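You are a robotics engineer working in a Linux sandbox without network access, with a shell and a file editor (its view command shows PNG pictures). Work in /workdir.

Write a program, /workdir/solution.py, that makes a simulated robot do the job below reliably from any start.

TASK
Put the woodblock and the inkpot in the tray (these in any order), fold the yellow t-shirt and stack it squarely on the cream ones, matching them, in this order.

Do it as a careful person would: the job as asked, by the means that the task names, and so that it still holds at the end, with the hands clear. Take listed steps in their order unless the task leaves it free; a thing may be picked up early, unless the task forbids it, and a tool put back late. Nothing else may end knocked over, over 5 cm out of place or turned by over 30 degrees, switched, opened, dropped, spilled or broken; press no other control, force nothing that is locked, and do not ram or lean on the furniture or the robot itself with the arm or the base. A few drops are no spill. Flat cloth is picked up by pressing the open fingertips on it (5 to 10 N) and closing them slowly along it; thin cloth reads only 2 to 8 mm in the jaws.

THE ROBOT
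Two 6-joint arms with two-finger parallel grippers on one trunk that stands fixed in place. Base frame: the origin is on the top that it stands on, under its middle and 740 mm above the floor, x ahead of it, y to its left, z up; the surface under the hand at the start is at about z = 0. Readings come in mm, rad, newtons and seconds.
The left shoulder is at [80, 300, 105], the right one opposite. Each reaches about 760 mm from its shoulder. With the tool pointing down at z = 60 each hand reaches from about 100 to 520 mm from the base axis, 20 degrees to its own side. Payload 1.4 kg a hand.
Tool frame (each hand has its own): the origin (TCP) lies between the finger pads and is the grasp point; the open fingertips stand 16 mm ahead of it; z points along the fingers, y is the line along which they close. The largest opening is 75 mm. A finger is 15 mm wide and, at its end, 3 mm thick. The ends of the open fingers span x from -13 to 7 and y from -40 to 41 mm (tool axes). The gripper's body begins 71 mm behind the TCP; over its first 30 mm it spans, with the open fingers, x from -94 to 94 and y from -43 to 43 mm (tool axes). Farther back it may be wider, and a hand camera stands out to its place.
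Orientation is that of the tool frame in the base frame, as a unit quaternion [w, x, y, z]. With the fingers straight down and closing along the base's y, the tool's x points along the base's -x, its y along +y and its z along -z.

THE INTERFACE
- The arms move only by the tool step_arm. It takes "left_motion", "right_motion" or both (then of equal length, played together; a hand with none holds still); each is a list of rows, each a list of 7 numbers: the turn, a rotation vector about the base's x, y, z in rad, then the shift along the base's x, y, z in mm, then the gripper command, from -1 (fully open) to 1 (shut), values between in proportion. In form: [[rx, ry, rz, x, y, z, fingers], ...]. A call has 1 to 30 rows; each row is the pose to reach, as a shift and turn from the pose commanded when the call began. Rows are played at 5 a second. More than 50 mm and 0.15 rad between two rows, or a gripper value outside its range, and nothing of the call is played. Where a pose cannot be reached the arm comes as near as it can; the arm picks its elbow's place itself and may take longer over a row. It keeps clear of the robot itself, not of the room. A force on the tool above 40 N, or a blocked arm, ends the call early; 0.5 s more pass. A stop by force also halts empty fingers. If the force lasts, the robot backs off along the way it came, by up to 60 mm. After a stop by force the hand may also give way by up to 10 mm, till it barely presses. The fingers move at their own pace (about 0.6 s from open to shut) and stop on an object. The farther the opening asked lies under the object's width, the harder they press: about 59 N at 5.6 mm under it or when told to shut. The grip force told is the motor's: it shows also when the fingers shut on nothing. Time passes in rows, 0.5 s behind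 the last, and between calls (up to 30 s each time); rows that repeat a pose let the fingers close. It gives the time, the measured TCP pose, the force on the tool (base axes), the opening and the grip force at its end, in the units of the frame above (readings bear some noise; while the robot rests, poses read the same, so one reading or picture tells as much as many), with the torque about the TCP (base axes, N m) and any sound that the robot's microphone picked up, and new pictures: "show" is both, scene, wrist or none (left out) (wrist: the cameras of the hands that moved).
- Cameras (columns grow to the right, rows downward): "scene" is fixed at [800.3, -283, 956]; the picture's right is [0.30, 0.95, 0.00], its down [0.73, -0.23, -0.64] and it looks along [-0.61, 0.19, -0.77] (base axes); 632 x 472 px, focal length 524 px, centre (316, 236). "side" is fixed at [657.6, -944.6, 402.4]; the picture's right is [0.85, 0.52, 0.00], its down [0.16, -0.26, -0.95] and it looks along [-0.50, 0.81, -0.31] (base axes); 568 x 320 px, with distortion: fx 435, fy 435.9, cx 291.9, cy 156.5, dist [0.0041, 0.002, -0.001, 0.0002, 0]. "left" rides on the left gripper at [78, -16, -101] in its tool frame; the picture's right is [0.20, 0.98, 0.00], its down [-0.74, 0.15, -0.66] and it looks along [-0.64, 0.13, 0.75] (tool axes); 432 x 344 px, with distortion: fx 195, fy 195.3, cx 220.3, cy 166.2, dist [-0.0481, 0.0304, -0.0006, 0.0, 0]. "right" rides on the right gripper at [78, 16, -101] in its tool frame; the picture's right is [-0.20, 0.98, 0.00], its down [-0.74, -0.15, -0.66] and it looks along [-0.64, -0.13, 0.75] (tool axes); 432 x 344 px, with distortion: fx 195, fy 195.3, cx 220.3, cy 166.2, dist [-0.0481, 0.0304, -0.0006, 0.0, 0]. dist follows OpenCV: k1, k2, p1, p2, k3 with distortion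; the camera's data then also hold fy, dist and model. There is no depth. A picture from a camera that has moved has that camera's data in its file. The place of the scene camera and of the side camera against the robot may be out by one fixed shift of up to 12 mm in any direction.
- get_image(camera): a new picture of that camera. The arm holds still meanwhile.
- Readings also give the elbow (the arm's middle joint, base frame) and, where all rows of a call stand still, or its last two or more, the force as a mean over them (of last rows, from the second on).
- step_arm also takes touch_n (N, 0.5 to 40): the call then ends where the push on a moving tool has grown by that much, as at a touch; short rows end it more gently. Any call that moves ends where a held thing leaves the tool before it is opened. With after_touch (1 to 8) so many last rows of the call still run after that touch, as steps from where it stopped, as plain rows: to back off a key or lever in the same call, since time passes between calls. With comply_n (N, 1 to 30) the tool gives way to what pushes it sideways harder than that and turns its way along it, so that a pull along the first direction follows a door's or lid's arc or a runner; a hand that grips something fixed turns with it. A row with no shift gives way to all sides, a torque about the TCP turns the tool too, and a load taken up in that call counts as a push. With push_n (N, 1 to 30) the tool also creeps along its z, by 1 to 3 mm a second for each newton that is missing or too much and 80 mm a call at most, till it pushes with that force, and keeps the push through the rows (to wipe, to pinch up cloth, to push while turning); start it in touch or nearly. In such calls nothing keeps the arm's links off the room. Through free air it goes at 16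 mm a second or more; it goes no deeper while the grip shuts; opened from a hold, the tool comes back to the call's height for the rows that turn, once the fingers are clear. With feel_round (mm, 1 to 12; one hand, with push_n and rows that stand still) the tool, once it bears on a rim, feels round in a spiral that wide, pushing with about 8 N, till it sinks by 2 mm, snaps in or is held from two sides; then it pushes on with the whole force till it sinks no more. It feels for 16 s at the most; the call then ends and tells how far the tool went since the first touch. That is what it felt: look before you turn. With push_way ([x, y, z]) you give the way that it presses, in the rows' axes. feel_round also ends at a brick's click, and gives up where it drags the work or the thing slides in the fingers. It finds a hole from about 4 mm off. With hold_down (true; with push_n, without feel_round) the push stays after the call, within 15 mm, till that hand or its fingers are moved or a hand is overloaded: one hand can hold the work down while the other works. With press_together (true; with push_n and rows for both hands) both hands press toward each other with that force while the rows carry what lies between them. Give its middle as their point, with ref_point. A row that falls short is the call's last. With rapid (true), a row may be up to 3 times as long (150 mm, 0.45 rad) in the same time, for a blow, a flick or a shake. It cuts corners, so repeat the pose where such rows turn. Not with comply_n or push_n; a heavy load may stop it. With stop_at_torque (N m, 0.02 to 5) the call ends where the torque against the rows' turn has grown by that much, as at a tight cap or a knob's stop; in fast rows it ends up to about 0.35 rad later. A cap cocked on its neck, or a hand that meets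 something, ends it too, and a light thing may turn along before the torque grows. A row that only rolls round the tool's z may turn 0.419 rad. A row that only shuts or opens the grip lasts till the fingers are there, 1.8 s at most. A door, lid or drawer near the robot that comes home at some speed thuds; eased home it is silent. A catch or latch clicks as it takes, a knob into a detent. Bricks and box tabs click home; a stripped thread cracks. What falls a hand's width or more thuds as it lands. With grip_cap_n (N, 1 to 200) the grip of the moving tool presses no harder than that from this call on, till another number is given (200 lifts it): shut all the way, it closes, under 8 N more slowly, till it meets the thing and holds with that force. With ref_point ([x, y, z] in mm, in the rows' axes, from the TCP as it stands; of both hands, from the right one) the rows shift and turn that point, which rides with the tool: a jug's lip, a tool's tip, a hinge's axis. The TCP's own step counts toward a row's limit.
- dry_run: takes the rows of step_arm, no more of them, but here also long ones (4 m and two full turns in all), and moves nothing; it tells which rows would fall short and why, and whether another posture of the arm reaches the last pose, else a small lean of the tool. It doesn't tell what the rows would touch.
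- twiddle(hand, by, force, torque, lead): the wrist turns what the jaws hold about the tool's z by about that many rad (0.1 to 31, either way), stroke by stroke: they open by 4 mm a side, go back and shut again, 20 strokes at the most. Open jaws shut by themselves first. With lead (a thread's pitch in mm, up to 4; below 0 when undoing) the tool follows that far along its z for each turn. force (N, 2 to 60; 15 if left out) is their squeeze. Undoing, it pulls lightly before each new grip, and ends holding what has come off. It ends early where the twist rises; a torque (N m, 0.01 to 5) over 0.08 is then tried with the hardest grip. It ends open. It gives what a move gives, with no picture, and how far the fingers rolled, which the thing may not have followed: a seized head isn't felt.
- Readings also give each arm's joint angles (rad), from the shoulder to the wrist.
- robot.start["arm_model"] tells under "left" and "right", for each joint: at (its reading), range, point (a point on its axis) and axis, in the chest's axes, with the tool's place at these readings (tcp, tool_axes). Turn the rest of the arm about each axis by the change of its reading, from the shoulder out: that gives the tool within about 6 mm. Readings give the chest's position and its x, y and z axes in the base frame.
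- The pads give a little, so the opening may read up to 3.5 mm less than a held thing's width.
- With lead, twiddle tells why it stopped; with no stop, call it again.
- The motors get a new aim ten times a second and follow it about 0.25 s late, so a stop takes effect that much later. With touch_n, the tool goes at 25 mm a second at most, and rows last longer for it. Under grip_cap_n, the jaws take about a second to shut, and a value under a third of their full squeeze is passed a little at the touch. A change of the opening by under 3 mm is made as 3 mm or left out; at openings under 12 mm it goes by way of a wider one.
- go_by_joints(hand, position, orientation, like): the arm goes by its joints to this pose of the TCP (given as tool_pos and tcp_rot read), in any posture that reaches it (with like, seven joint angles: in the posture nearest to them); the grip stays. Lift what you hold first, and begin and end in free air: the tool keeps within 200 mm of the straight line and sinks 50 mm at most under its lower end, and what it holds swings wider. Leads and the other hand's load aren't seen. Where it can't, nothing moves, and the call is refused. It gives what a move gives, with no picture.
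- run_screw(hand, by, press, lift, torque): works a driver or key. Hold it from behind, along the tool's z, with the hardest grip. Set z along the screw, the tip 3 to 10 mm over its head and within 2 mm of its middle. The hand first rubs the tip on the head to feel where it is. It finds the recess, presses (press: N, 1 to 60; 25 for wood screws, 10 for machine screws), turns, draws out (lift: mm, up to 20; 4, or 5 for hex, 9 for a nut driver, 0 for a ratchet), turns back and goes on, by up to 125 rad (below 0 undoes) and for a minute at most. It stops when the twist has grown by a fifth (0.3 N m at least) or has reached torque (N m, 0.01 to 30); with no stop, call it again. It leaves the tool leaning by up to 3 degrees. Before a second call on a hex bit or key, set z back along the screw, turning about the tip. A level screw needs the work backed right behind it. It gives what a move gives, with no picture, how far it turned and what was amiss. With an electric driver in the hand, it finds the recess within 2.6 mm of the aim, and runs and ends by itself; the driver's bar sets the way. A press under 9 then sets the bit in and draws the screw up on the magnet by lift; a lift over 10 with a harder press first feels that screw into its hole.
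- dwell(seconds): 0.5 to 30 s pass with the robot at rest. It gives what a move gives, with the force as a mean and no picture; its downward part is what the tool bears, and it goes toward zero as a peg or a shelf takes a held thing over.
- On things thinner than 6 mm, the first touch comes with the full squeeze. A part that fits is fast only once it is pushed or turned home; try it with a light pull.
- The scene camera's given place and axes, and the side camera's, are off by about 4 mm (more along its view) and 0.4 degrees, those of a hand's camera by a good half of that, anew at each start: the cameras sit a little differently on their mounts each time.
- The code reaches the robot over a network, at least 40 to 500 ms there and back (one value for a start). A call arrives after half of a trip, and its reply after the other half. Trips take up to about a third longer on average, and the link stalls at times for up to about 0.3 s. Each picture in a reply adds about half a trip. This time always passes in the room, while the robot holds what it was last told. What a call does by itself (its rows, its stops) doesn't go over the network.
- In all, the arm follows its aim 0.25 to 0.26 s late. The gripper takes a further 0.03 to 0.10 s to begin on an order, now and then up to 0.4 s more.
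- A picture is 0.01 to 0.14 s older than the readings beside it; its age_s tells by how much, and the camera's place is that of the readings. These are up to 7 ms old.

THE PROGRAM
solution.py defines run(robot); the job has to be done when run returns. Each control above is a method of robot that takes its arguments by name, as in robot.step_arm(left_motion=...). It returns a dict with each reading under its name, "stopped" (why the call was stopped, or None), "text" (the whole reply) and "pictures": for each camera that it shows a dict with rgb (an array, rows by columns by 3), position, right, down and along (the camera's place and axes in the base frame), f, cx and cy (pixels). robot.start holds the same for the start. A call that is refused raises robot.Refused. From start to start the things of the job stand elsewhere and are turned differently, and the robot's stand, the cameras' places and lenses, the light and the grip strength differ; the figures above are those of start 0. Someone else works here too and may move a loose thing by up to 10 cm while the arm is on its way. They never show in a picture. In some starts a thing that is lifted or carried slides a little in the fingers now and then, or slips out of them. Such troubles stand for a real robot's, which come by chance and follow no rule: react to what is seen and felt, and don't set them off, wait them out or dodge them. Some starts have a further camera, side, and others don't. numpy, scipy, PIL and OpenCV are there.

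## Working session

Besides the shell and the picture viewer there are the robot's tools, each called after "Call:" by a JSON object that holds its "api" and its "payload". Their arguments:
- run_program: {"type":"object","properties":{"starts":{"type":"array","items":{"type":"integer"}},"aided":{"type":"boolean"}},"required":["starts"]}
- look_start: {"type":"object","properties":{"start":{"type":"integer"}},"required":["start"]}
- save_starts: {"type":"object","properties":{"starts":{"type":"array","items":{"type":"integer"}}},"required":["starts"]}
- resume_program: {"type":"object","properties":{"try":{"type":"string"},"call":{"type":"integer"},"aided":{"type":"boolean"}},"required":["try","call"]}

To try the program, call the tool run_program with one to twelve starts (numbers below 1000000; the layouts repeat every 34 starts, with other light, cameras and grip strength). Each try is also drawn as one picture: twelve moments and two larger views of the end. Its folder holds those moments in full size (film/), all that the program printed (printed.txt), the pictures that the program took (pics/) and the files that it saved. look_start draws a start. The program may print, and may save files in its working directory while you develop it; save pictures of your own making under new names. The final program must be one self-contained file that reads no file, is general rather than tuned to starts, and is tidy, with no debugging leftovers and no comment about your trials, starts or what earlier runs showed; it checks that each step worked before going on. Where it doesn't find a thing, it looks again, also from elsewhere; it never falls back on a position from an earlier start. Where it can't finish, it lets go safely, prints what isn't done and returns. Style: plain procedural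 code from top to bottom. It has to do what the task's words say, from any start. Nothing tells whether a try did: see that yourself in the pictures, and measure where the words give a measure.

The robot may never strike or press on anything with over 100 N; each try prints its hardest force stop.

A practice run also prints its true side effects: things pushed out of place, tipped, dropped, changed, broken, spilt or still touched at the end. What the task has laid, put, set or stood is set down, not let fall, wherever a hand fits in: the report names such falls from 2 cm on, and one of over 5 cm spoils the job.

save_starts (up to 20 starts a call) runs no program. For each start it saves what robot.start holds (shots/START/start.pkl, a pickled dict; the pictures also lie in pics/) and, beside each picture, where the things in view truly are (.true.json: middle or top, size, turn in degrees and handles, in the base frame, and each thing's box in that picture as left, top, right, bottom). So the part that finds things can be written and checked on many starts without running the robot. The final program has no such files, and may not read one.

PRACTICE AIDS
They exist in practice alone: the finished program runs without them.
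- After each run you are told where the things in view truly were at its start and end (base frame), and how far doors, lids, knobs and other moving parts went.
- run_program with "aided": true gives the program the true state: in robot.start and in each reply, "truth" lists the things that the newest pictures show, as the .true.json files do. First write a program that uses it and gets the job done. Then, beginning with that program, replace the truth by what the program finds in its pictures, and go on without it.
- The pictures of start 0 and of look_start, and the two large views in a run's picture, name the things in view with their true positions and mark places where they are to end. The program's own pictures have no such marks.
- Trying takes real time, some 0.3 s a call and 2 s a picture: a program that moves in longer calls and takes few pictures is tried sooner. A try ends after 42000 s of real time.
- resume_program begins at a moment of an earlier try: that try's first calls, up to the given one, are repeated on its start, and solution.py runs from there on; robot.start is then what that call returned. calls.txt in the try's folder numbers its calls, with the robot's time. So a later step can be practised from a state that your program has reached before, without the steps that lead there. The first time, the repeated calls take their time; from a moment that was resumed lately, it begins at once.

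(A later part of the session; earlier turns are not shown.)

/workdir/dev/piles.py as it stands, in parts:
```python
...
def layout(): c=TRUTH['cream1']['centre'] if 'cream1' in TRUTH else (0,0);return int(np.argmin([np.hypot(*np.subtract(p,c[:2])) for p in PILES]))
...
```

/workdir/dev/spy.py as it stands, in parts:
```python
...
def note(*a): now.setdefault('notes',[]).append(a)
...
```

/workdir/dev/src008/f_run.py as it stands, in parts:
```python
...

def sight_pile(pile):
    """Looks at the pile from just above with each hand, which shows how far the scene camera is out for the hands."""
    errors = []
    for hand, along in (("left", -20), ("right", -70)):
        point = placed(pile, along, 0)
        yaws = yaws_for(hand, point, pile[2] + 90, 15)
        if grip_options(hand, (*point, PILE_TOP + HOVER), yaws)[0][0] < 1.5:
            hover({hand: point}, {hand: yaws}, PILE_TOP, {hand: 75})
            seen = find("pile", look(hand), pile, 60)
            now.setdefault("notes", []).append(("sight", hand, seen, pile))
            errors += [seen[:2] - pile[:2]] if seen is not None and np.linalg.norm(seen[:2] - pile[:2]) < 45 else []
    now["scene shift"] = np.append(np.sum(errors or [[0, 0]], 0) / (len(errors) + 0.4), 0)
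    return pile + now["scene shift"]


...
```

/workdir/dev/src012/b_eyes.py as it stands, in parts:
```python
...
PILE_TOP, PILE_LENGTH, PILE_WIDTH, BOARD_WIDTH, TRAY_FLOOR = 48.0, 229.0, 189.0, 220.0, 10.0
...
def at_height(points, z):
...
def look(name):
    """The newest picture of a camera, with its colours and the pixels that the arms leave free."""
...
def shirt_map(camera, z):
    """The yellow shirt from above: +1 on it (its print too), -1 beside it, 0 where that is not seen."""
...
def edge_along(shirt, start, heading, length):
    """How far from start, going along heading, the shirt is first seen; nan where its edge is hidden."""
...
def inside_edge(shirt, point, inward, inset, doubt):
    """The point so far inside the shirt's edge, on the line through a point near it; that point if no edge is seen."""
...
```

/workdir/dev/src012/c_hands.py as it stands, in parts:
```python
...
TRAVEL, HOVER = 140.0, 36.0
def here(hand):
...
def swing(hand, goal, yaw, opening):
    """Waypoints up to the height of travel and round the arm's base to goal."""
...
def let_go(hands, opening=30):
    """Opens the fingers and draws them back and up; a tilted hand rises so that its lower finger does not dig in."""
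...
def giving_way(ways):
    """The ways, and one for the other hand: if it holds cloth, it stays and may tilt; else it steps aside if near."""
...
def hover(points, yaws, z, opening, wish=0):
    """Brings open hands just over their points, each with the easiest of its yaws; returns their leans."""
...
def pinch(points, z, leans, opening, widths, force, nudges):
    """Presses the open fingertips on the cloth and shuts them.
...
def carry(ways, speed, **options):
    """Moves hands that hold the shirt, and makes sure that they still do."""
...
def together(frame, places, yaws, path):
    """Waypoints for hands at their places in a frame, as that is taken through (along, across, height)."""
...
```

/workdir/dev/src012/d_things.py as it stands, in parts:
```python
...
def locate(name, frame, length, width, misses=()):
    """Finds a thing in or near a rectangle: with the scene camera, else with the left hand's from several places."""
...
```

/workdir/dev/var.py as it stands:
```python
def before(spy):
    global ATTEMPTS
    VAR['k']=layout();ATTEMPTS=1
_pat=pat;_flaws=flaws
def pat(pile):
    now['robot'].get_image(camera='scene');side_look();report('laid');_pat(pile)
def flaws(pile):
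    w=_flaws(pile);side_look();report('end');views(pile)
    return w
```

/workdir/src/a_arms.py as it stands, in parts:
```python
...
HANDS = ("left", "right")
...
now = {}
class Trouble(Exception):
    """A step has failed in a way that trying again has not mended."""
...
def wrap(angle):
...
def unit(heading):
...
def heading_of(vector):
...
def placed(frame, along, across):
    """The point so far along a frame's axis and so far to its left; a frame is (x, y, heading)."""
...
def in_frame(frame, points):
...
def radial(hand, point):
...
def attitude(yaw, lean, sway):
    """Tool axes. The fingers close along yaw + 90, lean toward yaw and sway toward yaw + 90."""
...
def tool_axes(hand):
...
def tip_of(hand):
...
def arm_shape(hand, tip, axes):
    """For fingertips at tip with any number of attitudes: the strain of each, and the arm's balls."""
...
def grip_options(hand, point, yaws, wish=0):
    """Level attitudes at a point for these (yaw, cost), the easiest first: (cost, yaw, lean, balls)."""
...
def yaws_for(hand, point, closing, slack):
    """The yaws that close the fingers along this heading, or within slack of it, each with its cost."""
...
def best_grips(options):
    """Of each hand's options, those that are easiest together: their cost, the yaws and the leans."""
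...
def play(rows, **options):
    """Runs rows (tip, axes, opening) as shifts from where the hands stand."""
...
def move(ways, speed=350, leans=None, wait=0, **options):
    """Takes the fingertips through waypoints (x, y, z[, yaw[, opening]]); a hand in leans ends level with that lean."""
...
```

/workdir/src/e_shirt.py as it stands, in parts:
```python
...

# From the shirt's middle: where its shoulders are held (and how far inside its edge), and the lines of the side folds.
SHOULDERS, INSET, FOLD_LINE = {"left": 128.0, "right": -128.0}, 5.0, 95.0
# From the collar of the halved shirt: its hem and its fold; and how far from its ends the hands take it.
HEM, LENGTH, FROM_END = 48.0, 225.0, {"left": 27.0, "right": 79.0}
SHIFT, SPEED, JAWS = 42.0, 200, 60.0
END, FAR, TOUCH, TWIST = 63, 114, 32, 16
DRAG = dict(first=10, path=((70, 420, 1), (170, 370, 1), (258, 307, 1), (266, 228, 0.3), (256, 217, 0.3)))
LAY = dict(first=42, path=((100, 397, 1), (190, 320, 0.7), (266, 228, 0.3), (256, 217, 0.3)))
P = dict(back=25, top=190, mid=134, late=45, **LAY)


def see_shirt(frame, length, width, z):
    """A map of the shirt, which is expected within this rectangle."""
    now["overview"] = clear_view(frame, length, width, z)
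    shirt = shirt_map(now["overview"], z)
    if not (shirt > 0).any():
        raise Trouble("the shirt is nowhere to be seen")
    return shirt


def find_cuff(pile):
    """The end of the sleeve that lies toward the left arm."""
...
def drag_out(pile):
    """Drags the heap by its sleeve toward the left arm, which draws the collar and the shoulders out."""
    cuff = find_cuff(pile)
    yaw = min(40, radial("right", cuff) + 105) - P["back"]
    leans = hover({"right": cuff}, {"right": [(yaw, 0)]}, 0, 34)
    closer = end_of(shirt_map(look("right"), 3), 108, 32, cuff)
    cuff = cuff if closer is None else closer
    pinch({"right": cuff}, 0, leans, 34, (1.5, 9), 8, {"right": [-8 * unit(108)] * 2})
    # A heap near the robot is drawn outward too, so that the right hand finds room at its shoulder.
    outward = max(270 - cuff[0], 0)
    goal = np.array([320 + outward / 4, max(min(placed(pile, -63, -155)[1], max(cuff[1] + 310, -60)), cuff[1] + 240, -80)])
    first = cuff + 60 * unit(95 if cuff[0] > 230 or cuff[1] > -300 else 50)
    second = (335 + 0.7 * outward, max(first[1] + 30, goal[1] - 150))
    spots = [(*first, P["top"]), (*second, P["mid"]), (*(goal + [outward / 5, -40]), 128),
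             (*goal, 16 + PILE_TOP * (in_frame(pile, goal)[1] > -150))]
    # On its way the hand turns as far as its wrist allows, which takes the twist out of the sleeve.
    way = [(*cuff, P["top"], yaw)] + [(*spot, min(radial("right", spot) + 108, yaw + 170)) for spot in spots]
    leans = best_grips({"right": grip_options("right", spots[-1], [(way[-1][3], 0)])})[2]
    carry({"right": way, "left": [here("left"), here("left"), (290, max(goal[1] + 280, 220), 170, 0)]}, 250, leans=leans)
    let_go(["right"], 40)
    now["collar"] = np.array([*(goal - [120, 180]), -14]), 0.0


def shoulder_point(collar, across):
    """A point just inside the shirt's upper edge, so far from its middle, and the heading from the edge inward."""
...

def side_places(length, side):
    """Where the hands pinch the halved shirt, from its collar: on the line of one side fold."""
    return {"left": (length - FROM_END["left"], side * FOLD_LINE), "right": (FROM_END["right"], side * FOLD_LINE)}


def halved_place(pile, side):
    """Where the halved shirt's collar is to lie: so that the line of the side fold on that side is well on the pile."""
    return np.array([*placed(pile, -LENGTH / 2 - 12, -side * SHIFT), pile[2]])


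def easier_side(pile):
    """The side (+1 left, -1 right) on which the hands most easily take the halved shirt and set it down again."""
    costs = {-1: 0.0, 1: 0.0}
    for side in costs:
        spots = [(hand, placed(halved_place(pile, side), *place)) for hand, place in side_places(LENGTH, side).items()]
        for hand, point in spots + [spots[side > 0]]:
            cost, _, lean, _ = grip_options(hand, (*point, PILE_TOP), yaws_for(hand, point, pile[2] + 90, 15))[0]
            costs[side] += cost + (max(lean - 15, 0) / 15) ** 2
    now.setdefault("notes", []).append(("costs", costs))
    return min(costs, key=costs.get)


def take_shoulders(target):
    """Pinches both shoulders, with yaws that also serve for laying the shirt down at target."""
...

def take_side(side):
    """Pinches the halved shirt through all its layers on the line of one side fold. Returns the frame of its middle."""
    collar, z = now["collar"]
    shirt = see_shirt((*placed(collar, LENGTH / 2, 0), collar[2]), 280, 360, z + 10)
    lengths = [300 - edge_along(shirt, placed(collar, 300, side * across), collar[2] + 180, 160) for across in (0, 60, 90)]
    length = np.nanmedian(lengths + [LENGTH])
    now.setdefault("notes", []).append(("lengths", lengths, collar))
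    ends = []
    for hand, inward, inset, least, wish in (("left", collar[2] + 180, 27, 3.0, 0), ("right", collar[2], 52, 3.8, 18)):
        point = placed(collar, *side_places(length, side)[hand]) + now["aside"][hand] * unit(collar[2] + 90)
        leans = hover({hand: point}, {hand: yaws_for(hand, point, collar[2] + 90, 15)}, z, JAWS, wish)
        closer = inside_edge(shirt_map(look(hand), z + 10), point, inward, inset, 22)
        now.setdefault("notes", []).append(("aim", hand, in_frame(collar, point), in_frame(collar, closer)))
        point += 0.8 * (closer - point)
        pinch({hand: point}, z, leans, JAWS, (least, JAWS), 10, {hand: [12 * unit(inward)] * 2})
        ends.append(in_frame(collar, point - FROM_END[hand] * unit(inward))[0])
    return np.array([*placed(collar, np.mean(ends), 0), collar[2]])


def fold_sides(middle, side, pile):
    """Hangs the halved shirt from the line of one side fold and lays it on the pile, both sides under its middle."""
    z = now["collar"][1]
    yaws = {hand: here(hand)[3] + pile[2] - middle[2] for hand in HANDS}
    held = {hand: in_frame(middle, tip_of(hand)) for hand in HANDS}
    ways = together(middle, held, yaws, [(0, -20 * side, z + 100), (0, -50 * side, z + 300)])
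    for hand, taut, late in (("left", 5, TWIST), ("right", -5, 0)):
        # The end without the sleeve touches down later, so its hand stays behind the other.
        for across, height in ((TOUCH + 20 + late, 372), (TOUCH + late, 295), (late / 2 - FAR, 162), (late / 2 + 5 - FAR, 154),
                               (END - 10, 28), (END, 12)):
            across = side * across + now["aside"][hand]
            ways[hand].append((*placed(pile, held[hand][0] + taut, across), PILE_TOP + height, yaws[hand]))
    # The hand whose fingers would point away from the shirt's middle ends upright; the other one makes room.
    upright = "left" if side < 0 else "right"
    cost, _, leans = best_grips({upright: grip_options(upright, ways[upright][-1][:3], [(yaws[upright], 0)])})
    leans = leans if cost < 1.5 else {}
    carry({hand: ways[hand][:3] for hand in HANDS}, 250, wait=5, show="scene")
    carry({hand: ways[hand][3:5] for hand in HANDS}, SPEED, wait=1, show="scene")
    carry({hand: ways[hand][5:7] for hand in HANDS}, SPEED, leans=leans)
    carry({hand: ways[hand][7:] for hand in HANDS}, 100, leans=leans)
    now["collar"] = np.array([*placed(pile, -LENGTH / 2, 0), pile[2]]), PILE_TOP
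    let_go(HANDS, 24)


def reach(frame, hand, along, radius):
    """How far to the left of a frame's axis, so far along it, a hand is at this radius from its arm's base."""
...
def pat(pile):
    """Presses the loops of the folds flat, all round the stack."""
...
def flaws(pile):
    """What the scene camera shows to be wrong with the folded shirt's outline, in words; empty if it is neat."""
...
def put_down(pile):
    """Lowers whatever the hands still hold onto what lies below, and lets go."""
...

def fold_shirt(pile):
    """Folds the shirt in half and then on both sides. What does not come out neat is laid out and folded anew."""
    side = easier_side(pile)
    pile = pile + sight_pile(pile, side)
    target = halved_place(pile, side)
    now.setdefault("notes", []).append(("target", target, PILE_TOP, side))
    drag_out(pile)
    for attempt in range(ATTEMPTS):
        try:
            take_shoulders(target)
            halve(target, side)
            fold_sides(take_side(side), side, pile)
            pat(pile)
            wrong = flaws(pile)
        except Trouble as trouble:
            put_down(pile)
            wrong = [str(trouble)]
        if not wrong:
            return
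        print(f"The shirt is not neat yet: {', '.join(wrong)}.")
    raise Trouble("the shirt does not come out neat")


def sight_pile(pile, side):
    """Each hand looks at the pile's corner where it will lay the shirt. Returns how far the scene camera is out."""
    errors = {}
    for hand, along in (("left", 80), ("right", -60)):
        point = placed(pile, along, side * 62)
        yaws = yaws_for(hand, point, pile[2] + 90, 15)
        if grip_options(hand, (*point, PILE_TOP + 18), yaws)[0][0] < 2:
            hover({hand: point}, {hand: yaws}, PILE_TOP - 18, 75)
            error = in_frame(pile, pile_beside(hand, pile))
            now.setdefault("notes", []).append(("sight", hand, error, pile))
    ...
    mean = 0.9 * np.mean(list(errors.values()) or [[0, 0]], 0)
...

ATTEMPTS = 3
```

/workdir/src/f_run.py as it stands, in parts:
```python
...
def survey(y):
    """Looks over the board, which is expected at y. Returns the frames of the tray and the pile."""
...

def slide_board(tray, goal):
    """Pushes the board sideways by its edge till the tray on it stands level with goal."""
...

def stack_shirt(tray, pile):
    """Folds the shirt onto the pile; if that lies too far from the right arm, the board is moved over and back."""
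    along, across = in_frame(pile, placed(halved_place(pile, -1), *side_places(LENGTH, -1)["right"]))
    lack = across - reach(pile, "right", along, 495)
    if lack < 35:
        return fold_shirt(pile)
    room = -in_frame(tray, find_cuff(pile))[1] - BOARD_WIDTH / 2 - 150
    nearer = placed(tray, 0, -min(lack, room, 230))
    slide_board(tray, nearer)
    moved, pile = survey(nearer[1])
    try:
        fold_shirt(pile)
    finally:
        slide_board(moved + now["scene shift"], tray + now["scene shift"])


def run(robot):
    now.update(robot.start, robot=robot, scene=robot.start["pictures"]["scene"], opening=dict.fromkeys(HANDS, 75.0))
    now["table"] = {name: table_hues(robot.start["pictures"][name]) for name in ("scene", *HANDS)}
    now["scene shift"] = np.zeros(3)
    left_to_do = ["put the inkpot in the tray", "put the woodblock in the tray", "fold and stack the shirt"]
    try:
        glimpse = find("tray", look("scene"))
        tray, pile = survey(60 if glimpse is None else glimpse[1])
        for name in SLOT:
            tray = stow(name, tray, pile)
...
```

```bash
cd /workdir; mkdir -p dev/src014; cp src/* dev/src014/; python3 - <<'E'
import re
p='src/e_shirt.py';s=open(p).read()
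def rep(a,b,cnt=1):
    global s
    assert s.count(a)>=1,a
    s=s.replace(a,b)
def fn(name,new):
    global s
    m=re.search(r'^def %s\(.*?(?=^def |^ATTEMPTS|\Z)'%name,s,re.S|re.M);assert m,name
    s=s[:m.start()]+(new.strip('\n')+'\n\n\n' if new else '')+s[m.end():]
a=s.index('# From the shirt');b=s.index('def see_shirt')
s=s[:a]+'''# From the shirt's middle: where its shoulders are held (and how far inside its edge), and the lines of the side folds.
SHOULDERS, INSET, FOLD_LINE = {"left": 111.0, "right": -128.0}, 5.0, 95.0
# The halved shirt: its length, how far from its ends the hands take it, and how far to the pile's right it lies.
LENGTH, FROM_END, SHIFT = 228.0, {"left": 27.0, "right": 79.0}, 42.0
SPEED, JAWS = 200, 60.0
END, FAR, TOUCH, TWIST = 63, 114, 32, 16
P = dict(late=45, aside=25, swing=0)


'''+s[b:]
rep(' - P["back"]',' - 25')
rep('''    spots = [(*first, P["top"]), (*second, P["mid"]), (*(goal + [outward / 5, -40]), 128),''','''    spots = [(*first, 190), (*second, 145), (*(goal + [outward / 5 + P["swing"], -40]), 128),''')
rep('(*cuff, P["top"], yaw)','(*cuff, 190, yaw)')
fn('side_places','')
fn('halved_place','')
fn('easier_side','')
fn('halve','''
def halve(target):
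    """Hangs the shirt from its shoulders and lays it down, its collar at target and its lower half under its chest."""
    line = tip_of("left") - tip_of("right")
    places = {hand: shoulder_point((0, 0, 0), across)[0] for hand, across in SHOULDERS.items()}
    between = places["left"] - places["right"]
    taut = (np.linalg.norm(line[:2]) - np.linalg.norm(between)) / 2 + 2
    ways = {}
    for hand, outward, late in (("left", 1, 0), ("right", -1, P["late"])):
        below, across = places[hand] + [0, outward * taut]
        yaw = here(hand)[3] + target[2] + heading_of(between) - heading_of(line)
        # The hem hangs narrower than it is and touches down late beside the pile; both are made up for by a slant.
        first = max(10 - late, reach(target - [0, 0, 90], hand, -across - P["aside"], 225))
        path = [(first, P["aside"], 495 - below), (first, P["aside"], 440 - below)]
        path += [(max(along - slant * late, first + 45), aside * P["aside"], height - below) for along, height, slant, aside in
                 ((70, 420, 1, 1), (170, 370, 1, 0.7), (258, 307, 1, 0.2), (266, 228, 0.3, 0), (256, 217, 0.3, 0))]
        path += [(below + 18, 0, 28), (below, 0, 8)]
        path = [(*placed(target, along, across + aside), PILE_TOP + height, yaw) for along, aside, height in path]
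        ways[hand] = [tip_of(hand) + [0, 0, 90], (370, tip_of(hand)[1], 440), (340, path[0][1], path[0][2])] + path
    leans = best_grips({hand: grip_options(hand, ways[hand][-2][:3], [(ways[hand][-2][3], 0)]) for hand in HANDS})[2]
    carry({hand: ways[hand][:4] for hand in HANDS}, 300, wait=3, show="scene")
    carry({hand: ways[hand][4:-3] for hand in HANDS}, SPEED, wait=1, show="scene")
    carry({hand: ways[hand][-3:-1] for hand in HANDS}, SPEED, leans=leans)
    carry({hand: ways[hand][-1:] for hand in HANDS}, 100, leans=leans, show="scene")
    heading = heading_of(tip_of("left") - tip_of("right")) - heading_of(between)
    collar = np.mean([placed((*tip_of(hand)[:2], heading), *-places[hand]) for hand in HANDS], 0)
    now["collar"] = np.array([*collar, heading]), PILE_TOP
    let_go(HANDS, 34)
''')
fn('take_side','''
def take_side():
    """Pinches the halved shirt through all its layers on the line of its left fold. Returns the frame of its middle."""
    collar, z = now["collar"]
    shirt = see_shirt((*placed(collar, LENGTH / 2, 0), collar[2]), 280, 360, z + 10)
    lengths = [300 - edge_along(shirt, placed(collar, 300, across), collar[2] + 180, 160) for across in (0, 60, 90)]
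    length = np.nanmedian(lengths + [LENGTH])
    now.setdefault("notes", []).append(("lengths", [300 - edge_along(shirt, placed(collar, 300, across), collar[2] + 180, 160) for across in (-90, -45, 0, 45, 90)], collar))
    ends = []
    for hand, end, inward, inset, least, wish in (("left", length, -1, 27, 3.0, 0), ("right", 0, 1, 52, 3.8, 18)):
        point = placed(collar, end + inward * FROM_END[hand], FOLD_LINE + now["aside"][hand])
        leans = hover({hand: point}, {hand: yaws_for(hand, point, collar[2] + 90, 15)}, z, JAWS, wish)
        closer = inside_edge(shirt_map(look(hand), z + 10), point, collar[2] + 90 - 90 * inward, inset, 22)
        now.setdefault("notes", []).append(("aim", hand, in_frame(collar, point), in_frame(collar, closer)))
        point += 0.8 * (closer - point)
        pinch({hand: point}, z, leans, JAWS, (least, JAWS), 10, {hand: [12 * inward * unit(collar[2])] * 2})
        ends.append(in_frame(collar, point)[0] - inward * FROM_END[hand])
    return np.array([*placed(collar, np.mean(ends), 0), collar[2]])
''')
fn('fold_sides','''
def fold_sides(middle, pile):
    """Hangs the halved shirt from the line of its left fold and lays it on the pile, both sides under its middle."""
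    yaws = {hand: here(hand)[3] + pile[2] - middle[2] for hand in HANDS}
    held = {hand: in_frame(middle, tip_of(hand)) for hand in HANDS}
    ways = together(middle, held, yaws, [(0, -20, PILE_TOP + 100), (0, -50, PILE_TOP + 300)])
    for hand, taut, late in (("left", 5, TWIST), ("right", -5, 0)):
        # The end without the sleeve touches down later, so its hand stays behind the other.
        for across, height in ((TOUCH + 20 + late, 372), (TOUCH + late, 295), (late / 2 - FAR, 162),
                               (late / 2 + 5 - FAR, 154), (END - 10, 28), (END, 12)):
            spot = placed(pile, held[hand][0] + taut, across + now["aside"][hand])
            ways[hand].append((*spot, PILE_TOP + height, yaws[hand]))
    # The right hand ends upright; the left one makes room.
    cost, _, leans = best_grips({"right": grip_options("right", ways["right"][-1][:3], [(yaws["right"], 0)])})
    leans = leans if cost < 1.5 else {}
    carry({hand: ways[hand][:3] for hand in HANDS}, 250, wait=5, show="scene")
    carry({hand: ways[hand][3:5] for hand in HANDS}, SPEED, wait=1, show="scene")
    carry({hand: ways[hand][5:7] for hand in HANDS}, SPEED, leans=leans)
    carry({hand: ways[hand][7:] for hand in HANDS}, 100, leans=leans)
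    now["collar"] = np.array([*placed(pile, -LENGTH / 2, 0), pile[2]]), PILE_TOP
    let_go(HANDS, 24)
''')
fn('fold_shirt','')
rep('def sight_pile(pile, side):','def sight_pile(pile):')
rep('placed(pile, along, side * 62)','placed(pile, along, END)')
rep('\n\nATTEMPTS = 3\n','')
s=s.rstrip('\n')+'\n'
open(p,'w').write(s)

p='src/f_run.py';s=open(p).read()
fn('slide_board','''
def push_board(tray, goal):
    """Pushes the board by its side toward where the tray on it stands at goal, as far as one hand reaches."""
    way = np.sign(in_frame(tray, goal)[1])
    start, touch, end = (placed(frame, 122, way * (more - BOARD_WIDTH / 2))
                         for frame, more in ((tray, -50), (tray, 0), (goal, 12)))
    options = []
    # The fingers touch the board with their flat side or, leaning farther from the pile, with their sloping one.
    for hand, (turn, lean), share in product(HANDS, ((-90, -20), (90, 30)), (1, 0.8, 0.6, 0.4)):
        yaw, stop = goal[2] + way * turn, touch + share * (end - touch)
        strain = sum(arm_shape(hand, np.append(point, 0), attitude(yaw, lean, 0))[0] for point in (start, stop))
        options.append((strain + 3 * (1 - share) + turn / 500, hand, yaw, lean, *stop))
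    _, hand, yaw, lean, *stop = min(options)
    yaw = radial(hand, start) + wrap(yaw - radial(hand, start))
    move(giving_way({hand: swing(hand, (*start, TRAVEL), yaw, 75) + [(*start, HOVER)]}), 500, {hand: lean})
    move({hand: [(*start, 7)]}, 100, {hand: lean})
    corners = [tip_of(hand)[:2], touch, stop, stop - 28 * way * unit(goal[2] + 90)]
    tips = np.vstack([np.linspace(a, b, int(np.linalg.norm(b - a) / 15) + 2) for a, b in zip(corners, corners[1:])])
    rows = [(tip, tool_axes(hand), 75) for tip in at_height(tips, tip_of(hand)[2])]
    play({hand: rows}, push_n=4, push_way=[0, 0, -1], show="both")
    let_go([hand], 75)
    now.setdefault("notes", []).append(("push", hand, lean, min(options)[0], end - touch))
    return locate("tray", (*(tray[:2] + stop - touch), goal[2]), 140, 260)


def slide_board(goal):
    """Slides the board till the tray on it stands at goal."""
    for _ in range(5):
        if abs(in_frame(now["tray"], goal)[1]) < 20:
            return
        now["tray"] = push_board(now["tray"], goal)
        now.setdefault("notes", []).append(("slid", in_frame(now["tray"], goal), now["tray"][2] - goal[2]))
    raise Trouble("the board does not slide to its place")


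def bring_near(frames, room):
    """Slides the board, by room at most, till the right hand reaches across the pile, the first of the frames on it.

    Returns these frames as they lie then.
    """
    lack = -reach(np.append(placed(frames[0], -42, END), -10), "right", 0, 485)
    if min(lack, room) < 30:
        return frames
    before = now["tray"] = locate("tray", now["tray"], 140, 240)
    slide_board(before + [*(min(lack, room) * unit(-100)), 0])
    return [np.append(placed(now["tray"], *in_frame(before, frame)), frame[2] + now["tray"][2] - before[2])
            for frame in frames]
''')
fn('stack_shirt','''
def stack_shirt(tray, pile):
    """Folds the shirt in half and then on both sides, on the pile; a far board is moved over for that, and back."""
    now["tray"] = tray
    room = -in_frame(tray, find_cuff(pile))[1] - BOARD_WIDTH / 2 - 195
    try:
        pile = survey(bring_near([pile], room)[0][1])[1]
        pile += sight_pile(pile)
        now["tray"] = now["tray"] + now["scene shift"]
        target = np.append(placed(pile, -LENGTH / 2 - 10, -SHIFT), pile[2])
        now.setdefault("notes", []).append(("target", target, PILE_TOP, 1))
        drag_out(pile)
        take_shoulders(target)
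        halve(target)
        pile, collar = bring_near([pile, now["collar"][0]], np.inf)
        now["collar"] = collar, PILE_TOP
        fold_sides(take_side(), pile)
        pat(pile)
        wrong = flaws(pile)
    finally:
        put_down(pile)
        slide_board(tray + now["scene shift"])
    if wrong:
        raise Trouble(f"the shirt is not neat: {', '.join(wrong)}")
''')
open(p,'w').write(s)
p='src/a_arms.py';s=open(p).read()
s='from itertools import product\n\n'+s
open(p,'w').write(s)
E
cat dev/pair.sh dev/build.sh; sed -n 1,200p dev/sim.py | cut -c1-260
```

```text
#!/bin/bash
# pair.sh "env a" "starts a" "env b" "starts b"
cd /workdir; export Q=1
(eval "$1 OUT=/tmp/o0.png python3 dev/sim.py $2" >/tmp/a.txt 2>&1 & eval "$3 OUT=/tmp/o1.png python3 dev/sim.py $4" >/tmp/b.txt 2>&1; wait); cat /tmp/a.txt /tmp/b.txt | grep -v "strain {}"
[ -z "$NOCLOTH" ] && python3 -c "
import cv2,numpy as np
cv2.imwrite('/workdir/pics/m.png',np.vstack([cv2.imread('/tmp/o%d.png'%k) for k in (0,1)]))"
true
#!/bin/bash
# build.sh [extra parts]: solution.py = src + extras
cd /workdir; cat src/[a-f]_*.py "$@" > solution.py; wc -l solution.py
"""stand-in robot: kinematics, lag, the local cloth and flat-shaded pictures"""
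import sys,os,pickle,json,time,numpy as np,cv2
sys.path.insert(0,'/workdir/dev')
import util,kin,lab,cloth
from lab import HANDS as LH,A3,tick,boxtris,X,V,at
from kin import Rot,Rz
HS=('left','right')
np.set_printoptions(precision=1,suppress=True,linewidth=200,legacy='1.25');COLS=int(os.environ.get('COLS',8))
CLOTH=not os.environ.get('NOCLOTH')
class Sim:
    class Refused(Exception): pass
    def __init__(s,i,g):
        s.g=g;s.s0=util.start(i);s.T=util.things(i);s.t=0;s.n=0;s.i=i;s.ims=[];s.dragged=False;s.held={};s.worst={}
        s.c={h:(np.array(s.s0[h+'_tool_pos']),Rot.from_quat(np.roll(s.s0[h+'_tcp_rot'],-1)).as_matrix(),75.) for h in HS}
        b=s.T['stock board'];p=s.T['cream1'];s.front=480 if b['centre'][0]<310 else 530 if b['centre'][0]<355 else 580
        cloth.material(*[(15,.5,.6),(13,.8,.4),(17,.4,.8)][int(os.environ.get('MAT',0))])
        lab.world(s.front,(*p['centre'][:2],p['yaw']-90));s.err=np.random.RandomState(i).randn(3)*[6,6,2]
        cloth.flat(np.array(s.T['yellow t-shirt']['centre'][:2])-[100,0],0);c=X[:,:2].mean(0);X[:,:2]=c+(X[:,:2]-c)*.5
        for h in LH.values(): h['at']=[]
        s.start=s.rep(['scene','left','right'])
    def balls(s,h): p,R,_=s.c[h];return s.g['arm_shape'](h,p+16*R[:,2],R)[1]
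    def picture(s,name):
        c={k:v for k,v in s.s0['pictures'][name].items() if k!='rgb'};H,W=s.s0['pictures'][name]['rgb'].shape[:2]
        if name in HS:
            p,R,_=s.c[name];p0=np.array(s.s0[name+'_tool_pos']);R0=Rot.from_quat(np.roll(s.s0[name+'_tcp_rot'],-1)).as_matrix();M=R@R0.T
            c.update(position=p+M@(c['position']-p0),**{k:M@c[k] for k in('right','down','along')})
        c['dist']=None;t=dict(c);t['position']=c['position']+(s.err if name=='scene' else 0)
        def project(A): d=A-t['position'];z=d@t['along'];return np.c_[util.proj(t,A),np.where(z>5,1/np.maximum(z,1),-1)]
        B=[]
        for n,col in(('stock board',(205,170,120)),('cream1',(235,230,215)),('cream0',(235,230,215)),('tray',(70,100,160)),('inkpot',(50,110,75)),('woodblock',(205,165,115))):
            x=s.T[n];B+=[boxtris(np.array(x['centre']),np.array([20.3,5.5,20]),a,col) for a in range(0,180,30)] if n=='inkpot' else [boxtris(np.array(x['centre']),np.array(x['size'])/2,x['yaw'],col)]
        im,m,z=cloth.draw(project,t['position'],W,H,(np.vstack([b[0] for b in B]),np.vstack([b[1] for b in B])))
        v,u=np.mgrid[:H,:W];ray=((u-t['cx'])/t['f'])[...,None]*t['right']+((v-t['cy'])/t.get('fy',t['f']))[...,None]*t['down']+t['along']
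        P=t['position']+ray*(t['position'][2]/np.maximum(-ray[...,2],1e-3))[...,None];im[~m]=np.where((P[...,0]<s.front)[...,None],(132,142,126),(110,75,50))[~m]
        for h in HS:
            if h==name: continue
            for b,r in zip(s.balls(h),s.g['RADII']):
                q=project(b[None])[0]
                if q[2]>0: im[((u-q[0])**2+(v-q[1])**2<(r*t['f']*q[2])**2)&(z<q[2])]=(55,55,58)
        c['rgb']=np.clip(im,0,255).astype(np.uint8);return c
    def rep(s,cams=(),text=''):
        r=dict(time_s=s.t,stopped=None,text=text,pictures={c:s.picture(c) for c in cams})
        for h,(p,R,w) in s.c.items():
            r[h+'_tool_pos']=list(p);r[h+'_tcp_rot']=list(np.roll(Rot.from_matrix(R).as_quat(),1));r[h+'_force']=[0,0,0];r[h+'_mean force']=[0,0,0]
            r[h+'_grip_width']=max(w,min(s.T[s.held[h][0]]['size'][:2])-2 if h in s.held else (4.2 if 'side' in str(s.g.get('TAG')) else 2.6) if LH[h[0]]['at'] or not(CLOTH and s.dragged) else 0)
        y=s.T['yellow t-shirt']
        if s.dragged:
            rect=cv2.boxPoints(cv2.minAreaRect(X[:,:2].astype(np.float32)))
            y=dict(name=y['name'],centre=X[:,:3].mean(0).tolist(),own_corners=[at(*a).round().tolist() for a in((440,-166),(440,166),(165,205),(165,-205))],neck=((at(0,60)+at(0,-60)+at(12,0))/3).tolist(),top_z=float(X[:,2].max()),corners=[[*map(float,q),0] for
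        r['truth']=[x for n,x in s.T.items() if n!='yellow t-shirt']+[y]
        if 'scene' in cams or 'side' in cams: tg=s.g.get('TAG',[s.n])[0];hang=any(H['at'] for H in LH.values());lab.shot('',('x' if 'sides' in tg else 'y') if hang else 't',520);s.ims.append((tg,lab.IMS[-1] if 'scene' in cams and s.dragged else None))
        return r
    def get_image(s,camera): s.t+=.3;return s.rep([camera])
    def dry_run(s,**k): return s.rep()
    def grab(s,h,p,R,w):
        z0=p[2]+16*R[2,2];c0=p+16*R[:,2];H=LH[h[0]];J=[];ex=R[:,0]*[1,1,0];ex/=np.linalg.norm(ex);ey=R[:,1];up=A3(0,0,1)
        for x in(-6,5):
            for k in(-1,0,1):
                c=c0+x*ex+k*w/2*ey;hs=cloth.hits(c);n=len(hs)
                for j,(z,t,wt) in enumerate(hs):
                    cur=A3(c[0],c[1],z);m=n-1-j;q1=c0+x*ex+(k*(1.6+2.2*m)*ey+(1.5+2*m)*up if k else (w/2-1+2.2*m)*up);qp=c+(1.2+2.1*m)*up
                    a=[t,wt,R.T@(cur-p),cur];H['at'].append(a);J.append((a,a[2].copy(),R.T@(q1-p),R.T@(qp-p),k))
        return J
    def step_arm(s,left_motion=None,right_motion=None,rapid=False,push_n=None,show='none',**kw):
        s.n+=1;M={h:m for h,m in zip(HS,(left_motion,right_motion)) if m};n=len(left_motion or right_motion);text='';tag=s.g.get('TAG',[s.n])[0]
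        assert all(len(m)==n for m in M.values()) and 1<=n<=30 and not(rapid and push_n)
        seq={}
        for h,m in M.items():
            p0,R0,w0=s.c[h];seq[h]=[s.c[h]];k=3 if rapid else 1
            for row in m:
                p=p0+row[3:6];R=Rot.from_rotvec(row[:3]).as_matrix()@R0;lp,lR,_=seq[h][-1]
                assert np.linalg.norm(p-lp)<=50*k and Rot.from_matrix(R@lR.T).magnitude()<=.15*k and abs(row[6])<=1,(h,tag,np.linalg.norm(p-lp),Rot.from_matrix(R@lR.T).magnitude(),row[6])
                q,mg=kin.ik(h,p,R)
                if mg<0: s.worst[tag,h,'unreach']=min(s.worst.get((tag,h,'unreach'),0),round(mg,2))
                dq=np.abs(q-kin.ik(h,lp,lR)[0]).max()
                if dq>.62: s.worst[tag,h,'jump']=max(s.worst.get((tag,h,'jump'),0),round(dq,2))
                seq[h].append((p,R,37.5*(1-row[6])))
        for k in range(1,n+1):
            for h in M: s.c[h]=seq[h][k]
            d=s.g['gap'](s.balls('left'),s.g['RADII'],s.balls('right'),s.g['RADII'])
            if d<15: s.worst[tag,'gap']=min(s.worst.get((tag,'gap'),99),round(d))
        live=CLOTH and s.dragged
        for h in M:
            p,R,w=s.c[h];tip=p+16*R[:,2]
            if h in s.held:
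                nm,off,dy=s.held[h];s.T[nm]['centre']=(tip+R@off).tolist();s.T[nm]['yaw']=dy+np.degrees(np.arctan2(R[1,1],R[0,1]))
                if w>20: del s.held[h];s.T[nm]['centre'][2]=10+s.T[nm]['size'][2]/2
            elif w<1 and not push_n and seq[h][0][2]>20:
                for nm in('inkpot','woodblock'):
                    if np.linalg.norm(tip-s.T[nm]['centre'])<30: s.held[h]=(nm,R.T@(s.T[nm]['centre']-tip),s.T[nm]['yaw']-np.degrees(np.arctan2(R[1,1],R[0,1])))
        if push_n and 'left' in M and s.c['left'][2]>70:
            d=s.c['left'][0]-seq['left'][0][0];d[2]=0;d*=1-45/np.linalg.norm(d)
            for nm in('stock board','cream1','cream0','tray','inkpot','woodblock'): s.T[nm]['centre']=(s.T[nm]['centre']+d).tolist()
            p=s.T['cream1'];lab.world(s.front,(*p['centre'][:2],p['yaw']-90))
            if s.dragged: X[:,:3]+=d
        elif push_n:
            J=[]
            for h in M:
                p,R,w=s.c[h];p=p.copy();p[2]=-16*R[2,2]+(48 if s.g['in_frame'](np.array([*s.T['cream1']['centre'][:2],0]),p).__abs__().max()<112 and abs(p[1]-s.T['cream1']['centre'][1])<105 else 0);s.c[h]=(p,R,w);LH[h[0]].update(p=p,R=R)
                if live and w<1: J+=s.grab(h,p,R,seq[h][0][2])
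            for u in np.arange(1,7)/6*live:
                for a,q0,q1,qp,k in J: a[2][:]=q0+(qp-q0)*u
                if live: tick()
            for u in np.arange(1,25)/24*live:
                for a,q0,q1,qp,k in J: a[2][:]=qp+(q1-qp)*(u if k else np.sqrt(1-(1-u)**2))
                if live: tick()
        elif live and any(LH[h[0]]['at'] for h in HS):
            ts=np.clip((np.arange(1,6*n+16)[:,None]-np.arange(3,11))/6,0,n)
            for T in ts:
                for h in M:
                    p=np.mean([seq[h][min(int(t),n-1)][0]*(1-(t-min(int(t),n-1)))+seq[h][min(int(t),n-1)+1][0]*(t-min(int(t),n-1)) for t in T],0);t=T.mean();k=min(int(t),n-1)
                    R=Rot.from_rotvec(Rot.from_matrix(seq[h][k+1][1]@seq[h][k][1].T).as_rotvec()*(t-k)).as_matrix()@seq[h][k][1];LH[h[0]].update(p=p,R=R)
                    if seq[h][k][2]>15: LH[h[0]]['at']=[]
                tick()
        if not s.dragged and 'right' in M and seq['right'][0][2]<1 and s.c['right'][2]>15:
            s.dragged=True;tip=s.c['right'][0];f='/tmp/dragged.npy'
            if not os.path.exists(f):
                lab.world(2000,(-900,0,0));cloth.flat((0,0),0);lab.wait(.5);lab.pinch((400,120,0),(400,-120,0));lab.go((340,100,170),(340,-100,170));lab.go((200,90,130),(200,-90,130));lab.go((130,70,50),(130,-100,50));lab.go((190,60,50),(190,-100,50));lab.let(
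            lab.load(f);X[:,:2]-=(at(0,56)+at(0,-56))[:2]/2;X[:,:3]=X[:,:3]@Rz(np.radians(-10)).T+[tip[0]-120,tip[1]-205,0]
        if 0:
            cloth.flat((0,0),0);X[:,0]=np.minimum(X[:,0],500-X[:,0]);X[:,:2]+=s.c['right'][0][:2]+[-50,135]
        elif not CLOTH and s.dragged and len(M)==2 and seq['right'][0][2]<1 and s.c['right'][2]>15:
            a,b=[s.c[h][0] for h in HS];ang=np.arctan2(*(a-b)[1::-1])-np.pi/2;cloth.flat((0,0),0);X[:,0]=np.minimum(X[:,0],460-X[:,0])-48;X[:,1]=np.clip(X[:,1],-190,190);X[:,:3]=X[:,:3]@Rz(ang).T+(a+b)/2*[1,1,0]+[0,0,50*(a[2]>50)]
        s.t+=n*.2+.8
        return s.rep({'both':['scene',*M],'scene':['scene'],'wrist':list(M),'none':[]}[show],text)
if __name__=='__main__':
    from mont import mont
    src=open('/workdir/solution.py').read();os.makedirs('/tmp/fk%d'%os.getpid(),exist_ok=True);os.chdir('/tmp/fk%d'%os.getpid());ims=[];labs=[]
    for i in map(int,sys.argv[1:]):
        g={};exec(compile(src,'solution.py','exec'),g);exec(os.environ.get('SET',''),g);f=Sim(i,g);t=time.time()
        if os.environ.get('Q'): g['print']=lambda *a,**k:print(*a) if str(a[0])[:4] in('TROU','Stop') else None
        g['run'](f);p=f.T['cream1']
        print('start',i,'time',round(f.t,1),'calls',f.n,'cpu',round(time.time()-t,1),f.worst,lab.fmt(lab.judge(p['centre'],p['yaw']-90)) if CLOTH and np.median(X[:,2])>45 and np.ptp(X[:,0])<400 and np.linalg.norm(X[:,:2].mean(0)-p['centre'][:2])<80 else '')
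        if os.environ.get('L'): [print(e['tag'],np.array(e['r'].get('left_tool_pos',0)).round(),np.array(e['r'].get('right_tool_pos',0)).round(),e['strain'] and (e["strain"] if os.environ.get("FULL") else {h:max(v) for h,v in e["strain"].items()}),e.get('notes
        if os.environ.get('N'): print(*[n for e in g['LOG'] for n in e.get('notes',[]) if n[0] in os.environ['N'].split()])
        print('   strain',{(e['tag'],h[0]):max(v) for e in g.get('LOG',[]) for h,v in (e['strain'] or {}).items() if max(v)>2.5})
        for tg,im in f.ims:
            if any(t in tg for t in os.environ.get('TAGS','.').split()) and im is not None: ims.append(im);labs.append('%d %s'%(i,tg[:22]))
        if CLOTH: lab.shot('end','t',330);ims.append(lab.IMS[-1]);labs.append('end');k=-len(ims)%COLS;ims+=[0*ims[-1]]*k;labs+=['']*k
    if CLOTH: mont(ims,os.environ.get('OUT','/workdir/pics/m.png'),COLS,int(os.environ.get('W',240)),labs)
    os.system('rm -rf /tmp/fk%d'%os.getpid())
```

```bash
cd /workdir; python3 - <<'E'
s=open('dev/sim.py').read()
s=s.replace("""if push_n and 'left' in M and s.c['left'][2]>70:
            d=s.c['left'][0]-seq['left'][0][0];d[2]=0;d*=1-45/np.linalg.norm(d)""","""if push_n and s.c[h][2]>70:
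            d=s.c[h][0]-seq[h][0][0];d[2]=0;d*=1-30/np.linalg.norm(d)""")
open('dev/sim.py','w').write(s)
s=open('dev/var.py').read()
s=s.replace("""    global ATTEMPTS
    VAR['k']=layout();ATTEMPTS=1
""","""    k=VAR['k']=layout();n=ORDER.index(k) if k in ORDER else 0;P.update(aside=(25,45)[n%2],swing=(0,45)[n//2%2]);note('variant',[P['aside'],P['swing']])
""")
s="ORDER=[1,8,10,29,19,23,0,4,12,13,7,31]\n"+s
open('dev/var.py','w').write(s)
E
dev/build.sh dev/spy.py dev/piles.py dev/var.py
S='SET="find_collar=lambda s,g,d,h,b:(1,g);inside_edge=lambda s,p,i,n,d:p;flaws=lambda p:[]"'; time N="push target slid" NOCLOTH=1 dev/pair.sh "$S" "1 8 19 5 15" "$S" "10 29 23 11 24" | cut -c1-900
```

```text
1132 solution.py
start 1 time 150.1 calls 67 cpu 13.4 {('take_side.hover', 'gap'): 12} 
('push', 'left', -20, 0.38007844507239824, array([ -24.5, -127.9])) ('slid', array([2.9, 4. ]), 0.0) ('target', array([284.9, 125.6, -20. ]), 48.0, 1) ('push', 'left', -20, 0.38007844507239824, array([ -26.4, -139.1])) ('slid', array([2.8, 4.3]), 0.0) ('push', 'right', 30, 0.5884702214895451, array([ 56. , 261.4])) ('slid', array([-1.8, -4.2]), -1.0)
   strain {('halve.carry', 'r'): 2.7}
start 8 time 162.3 calls 72 cpu 13.6 {('bring_near.clear_view', 'left', 'jump'): 0.64} 
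('push', 'left', -20, 0.38007844507239824, array([ -20.1, -125.8])) ('slid', array([-4.1,  5. ]), 0.0) ('target', array([320.5, 158.4,   0. ]), 48.0, 1) ('push', 'left', -20, 0.38007844507239824, array([ -33.4, -201.7])) ('slid', array([-4.9,  4.6]), 0.0) ('push', 'right', 30, 1.2114970961190534, array([ 45.1, 325.2])) ('slid', array([12.4, 60. ]), -2.0) ('push', 'left', -20, 0.38007844507239824, array([18.4, 75.7])) ('slid', array([-0.9, -8.5]), 0.0)
start 19 time 137.5 calls 60 cpu 11.7 {} 
('push', 'left', -20, 0.38007844507239824, array([ -29.3, -172.2])) ('slid', array([-1.4,  6. ]), 0.0) ('target', array([255.9,  -6.1,   0. ]), 48.0, 1) ('push', 'right', 30, 0.5884702214895456, array([ 28.5, 178.2])) ('slid', array([13.3, -4.7]), 9.0)
Stopped: the tray is nowhere to be seen. Not done: fold and stack the shirt.
start 5 time 141.5 calls 65 cpu 11.8 {} 
('push', 'left', -20, 0.381382370567425, array([-13.2, -88. ])) ('slid', array([-3.9,  3. ]), 0.0) ('target', array([266.3, -19.3,   0. ]), 48.0, 1) ('push', 'right', 30, 0.5884702214895451, array([ 9.2, 90.8]))
start 15 time 110.1 calls 49 cpu 9.4 {} 
('target', array([260.8,  22. ,  16. ]), 48.0, 1)
start 10 time 160.1 calls 70 cpu 14.4 {('drag_out.let_go', 'right', 'unreach'): -0.07, ('bring_near.push_board', 'left', 'jump'): 0.65, ('slide_board.push_board', 'left', 'unreach'): -0.04} 
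('push', 'left', -20, 0.38007844507239824, array([ -24.7, -161.3])) ('slid', array([-7.7,  5.1]), 0.0) ('target', array([288.8, 165.8,   7. ]), 48.0, 1) ('push', 'left', 30, 0.6433919563963937, array([ -29.2, -186.7])) ('slid', array([-6.7,  6.3]), -1.0) ('push', 'right', 30, 1.7884702214895452, array([ 41.6, 348.4])) ('slid', array([ 38.7, 128.4]), -1.0) ('push', 'left', -20, 0.6913948302337971, array([ 22.8, 146.4])) ('slid', array([ 4.4, -8.7]), -1.0)
   strain {('slide_board.push_board', 'l'): 7.7}
Stopped: the tray is nowhere to be seen. Not done: fold and stack the shirt.
start 29 time 174.1 calls 76 cpu 14.1 {('bring_near.push_board', 'left', 'unreach'): -0.04, ('drag_out.clear_view', 'right', 'jump'): 0.7} 
('push', 'left', -20, 0.6621189793146527, array([ -44., -264.])) ('slid', array([-4.9,  2.2]), 0.0) ('target', array([289.6,  82. ,   0. ]), 48.0, 1) ('push', 'left', -20, 0.38611386574532996, array([ -17.4, -113. ])) ('slid', array([-4.3,  2.5]), 0.0) ('push', 'right', 30, 1.7884702214895463, array([ 51.7, 370.3])) ('slid', array([ 30.7, 146.3]), -1.0) ('push', 'left', -20, 0.42252266728654425, array([ 29.6, 161. ]))
   strain {('bring_near.push_board', 'l'): 7.9, ('slide_board.push_board', 'l'): 3.0}
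start 23 time 140.9 calls 62 cpu 12.3 {('fold_sides.carry', 'gap'): 12, ('fold_sides.let_go', 'gap'): 12} 
('push', 'left', -20, 0.38007844507239824, array([ -20.9, -119.6])) ('slid', array([-1.6,  3.5]), 0.0) ('target', array([270. , -31.1, -10. ]), 48.0, 1) ('push', 'right', 30, 0.5884702214895451, array([ 19.9, 123.3])) ('slid', array([ 1.1, -3.9]), -1.0)
start 11 time 148.9 calls 65 cpu 12.6 {} 
('push', 'left', 30, 0.5884702214895451, array([-11.6, -92.9])) ('slid', array([-8.7,  5.8]), 0.0) ('target', array([286.7,  -5.2,  16. ]), 48.0, 1) ('push', 'right', 30, 0.5884702214895451, array([ 1.9, 96.5])) ('slid', array([13.6, -4.7]), -6.0)
   strain {('halve.carry', 'l'): 2.7}
start 24 time 132.3 calls 60 cpu 10.8 {} 
('push', 'left', 30, 0.5884702214895451, array([ -9.1, -70.6])) ('slid', array([-4.4,  5.2]), 0.0) ('target', array([271. , -11.4,   7. ]), 48.0, 1) ('push', 'right', 30, 0.5884702214895451, array([ 4.2, 75.4])) ('slid', array([ 5.7, -4.2]), 1.0)
real	1m6.755s
user	2m4.719s
sys	0m3.074s
```

```bash
cd /workdir; sed -i 's/swing(hand, (\*start, TRAVEL), yaw, 75) + \[(\*start, HOVER)\]/swing(hand, (*start, 110), yaw, 75) + [(*start, HOVER)]/' src/f_run.py; dev/build.sh dev/spy.py dev/piles.py dev/var.py
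S='SET="find_collar=lambda s,g,d,h,b:(1,g);inside_edge=lambda s,p,i,n,d:p;flaws=lambda p:[]"'; FULL=1 L=push NOCLOTH=1 dev/pair.sh "$S" "29" "$S" "10" | cut -c1-330
```

```text
1132 solution.py
Stopped: the tray is nowhere to be seen. Not done: fold and stack the shirt.
start 29 time 174.1 calls 76 cpu 14.3 {('bring_near.push_board', 'left', 'unreach'): -0.04, ('drag_out.clear_view', 'right', 'jump'): 0.7} 
bring_near.push_board [392. 531.  51.] [ 276. -300.  185.] {'left': [0.2, 0.1, 0.1, 0.0, 7.9]} []
bring_near.push_board [392. 531.  22.] [ 276. -300.  185.] {'left': [0.0, 0.6]} []
bring_near.push_board [349. 245.  22.] [ 276. -300.  185.] None []
bring_near.push_board [335. 290.  51.] [ 212. -146.  185.] {'left': [0.2, 0.1, 0.1, 0.1, 0.0, 0.0, 0.0, 0.0]} []
bring_near.push_board [335. 290.  22.] [ 212. -146.  185.] {'left': [0.0, 0.1]} []
bring_near.push_board [318. 155.  22.] [ 212. -146.  185.] None []
slide_board.push_board [286. 300. 185.] [ 333. -147.   50.] {'right': [0.0, 0.0, 0.0, 0.0, 0.0, 0.0, 0.0, 0.0]} []
slide_board.push_board [286. 300. 185.] [ 333. -147.   21.] {'right': [0.0, 0.1]} []
slide_board.push_board [286. 300. 185.] [363.  97.  21.] None []
slide_board.push_board [354.  65.  51.] [ 286. -299.  185.] {'left': [0.2, 0.1, 0.1, 0.1, 0.1, 0.1, 0.1, 0.1, 0.0, 0.3, 3.0], 'right': [0.1, 0.1, 0.0, 0.0, 0.0, 0.0, 0.0, 0.0, 0.0, 0.0, 0.0]} []
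slide_board.push_board [354.  65.  22.] [ 286. -299.  185.] {'left': [0.0, 0.3]} []
slide_board.push_board [384. 248.  22.] [ 286. -299.  185.] None []
   strain {('bring_near.push_board', 'l'): 7.9, ('slide_board.push_board', 'l'): 3.0}
start 10 time 160.1 calls 70 cpu 13.0 {('drag_out.let_go', 'right', 'unreach'): -0.07, ('bring_near.push_board', 'left', 'jump'): 0.66, ('slide_board.push_board', 'left', 'unreach'): -0.04} 
bring_near.push_board [319. 511.  51.] [ 276. -300.  185.] {'left': [0.2, 0.1, 0.1, 0.1, 0.1, 0.1, 0.1, 0.1, 0.0, 0.0, 0.0]} []
bring_near.push_board [319. 511.  22.] [ 276. -300.  185.] {'left': [0.0, 0.1]} []
bring_near.push_board [298. 328.  22.] [ 276. -300.  185.] None []
bring_near.push_board [317. 378.  50.] [ 212. -146.  185.] {'left': [0.0, 0.0, 0.0, 0.0, 0.1]} []
bring_near.push_board [317. 378.  21.] [ 212. -146.  185.] {'left': [0.1, 0.1]} []
bring_near.push_board [291. 169.  21.] [ 212. -146.  185.] None []
slide_board.push_board [286. 300. 185.] [ 338. -138.   50.] {'right': [0.0, 0.0, 0.0, 0.0, 0.0, 0.0, 0.0, 0.0], 'left': [0.1, 0.0, 0.0, 0.0, 0.0, 0.0, 0.0, 0.0]} []
slide_board.push_board [286. 300. 185.] [ 338. -138.   21.] {'right': [0.0, 0.1]} []
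slide_board.push_board [286. 300. 185.] [361.  93.  21.] None []
slide_board.push_board [357.  67.  51.] [ 285. -299.  185.] {'left': [0.2, 0.1, 0.1, 0.0, 7.7], 'right': [0.1, 0.1, 0.1, 0.1, 0.1]} []
slide_board.push_board [357.  67.  22.] [ 285. -299.  185.] {'left': [0.1, 0.7]} []
slide_board.push_board [377. 235.  22.] [ 285. -299.  185.] None []
   strain {('slide_board.push_board', 'l'): 7.7}
```

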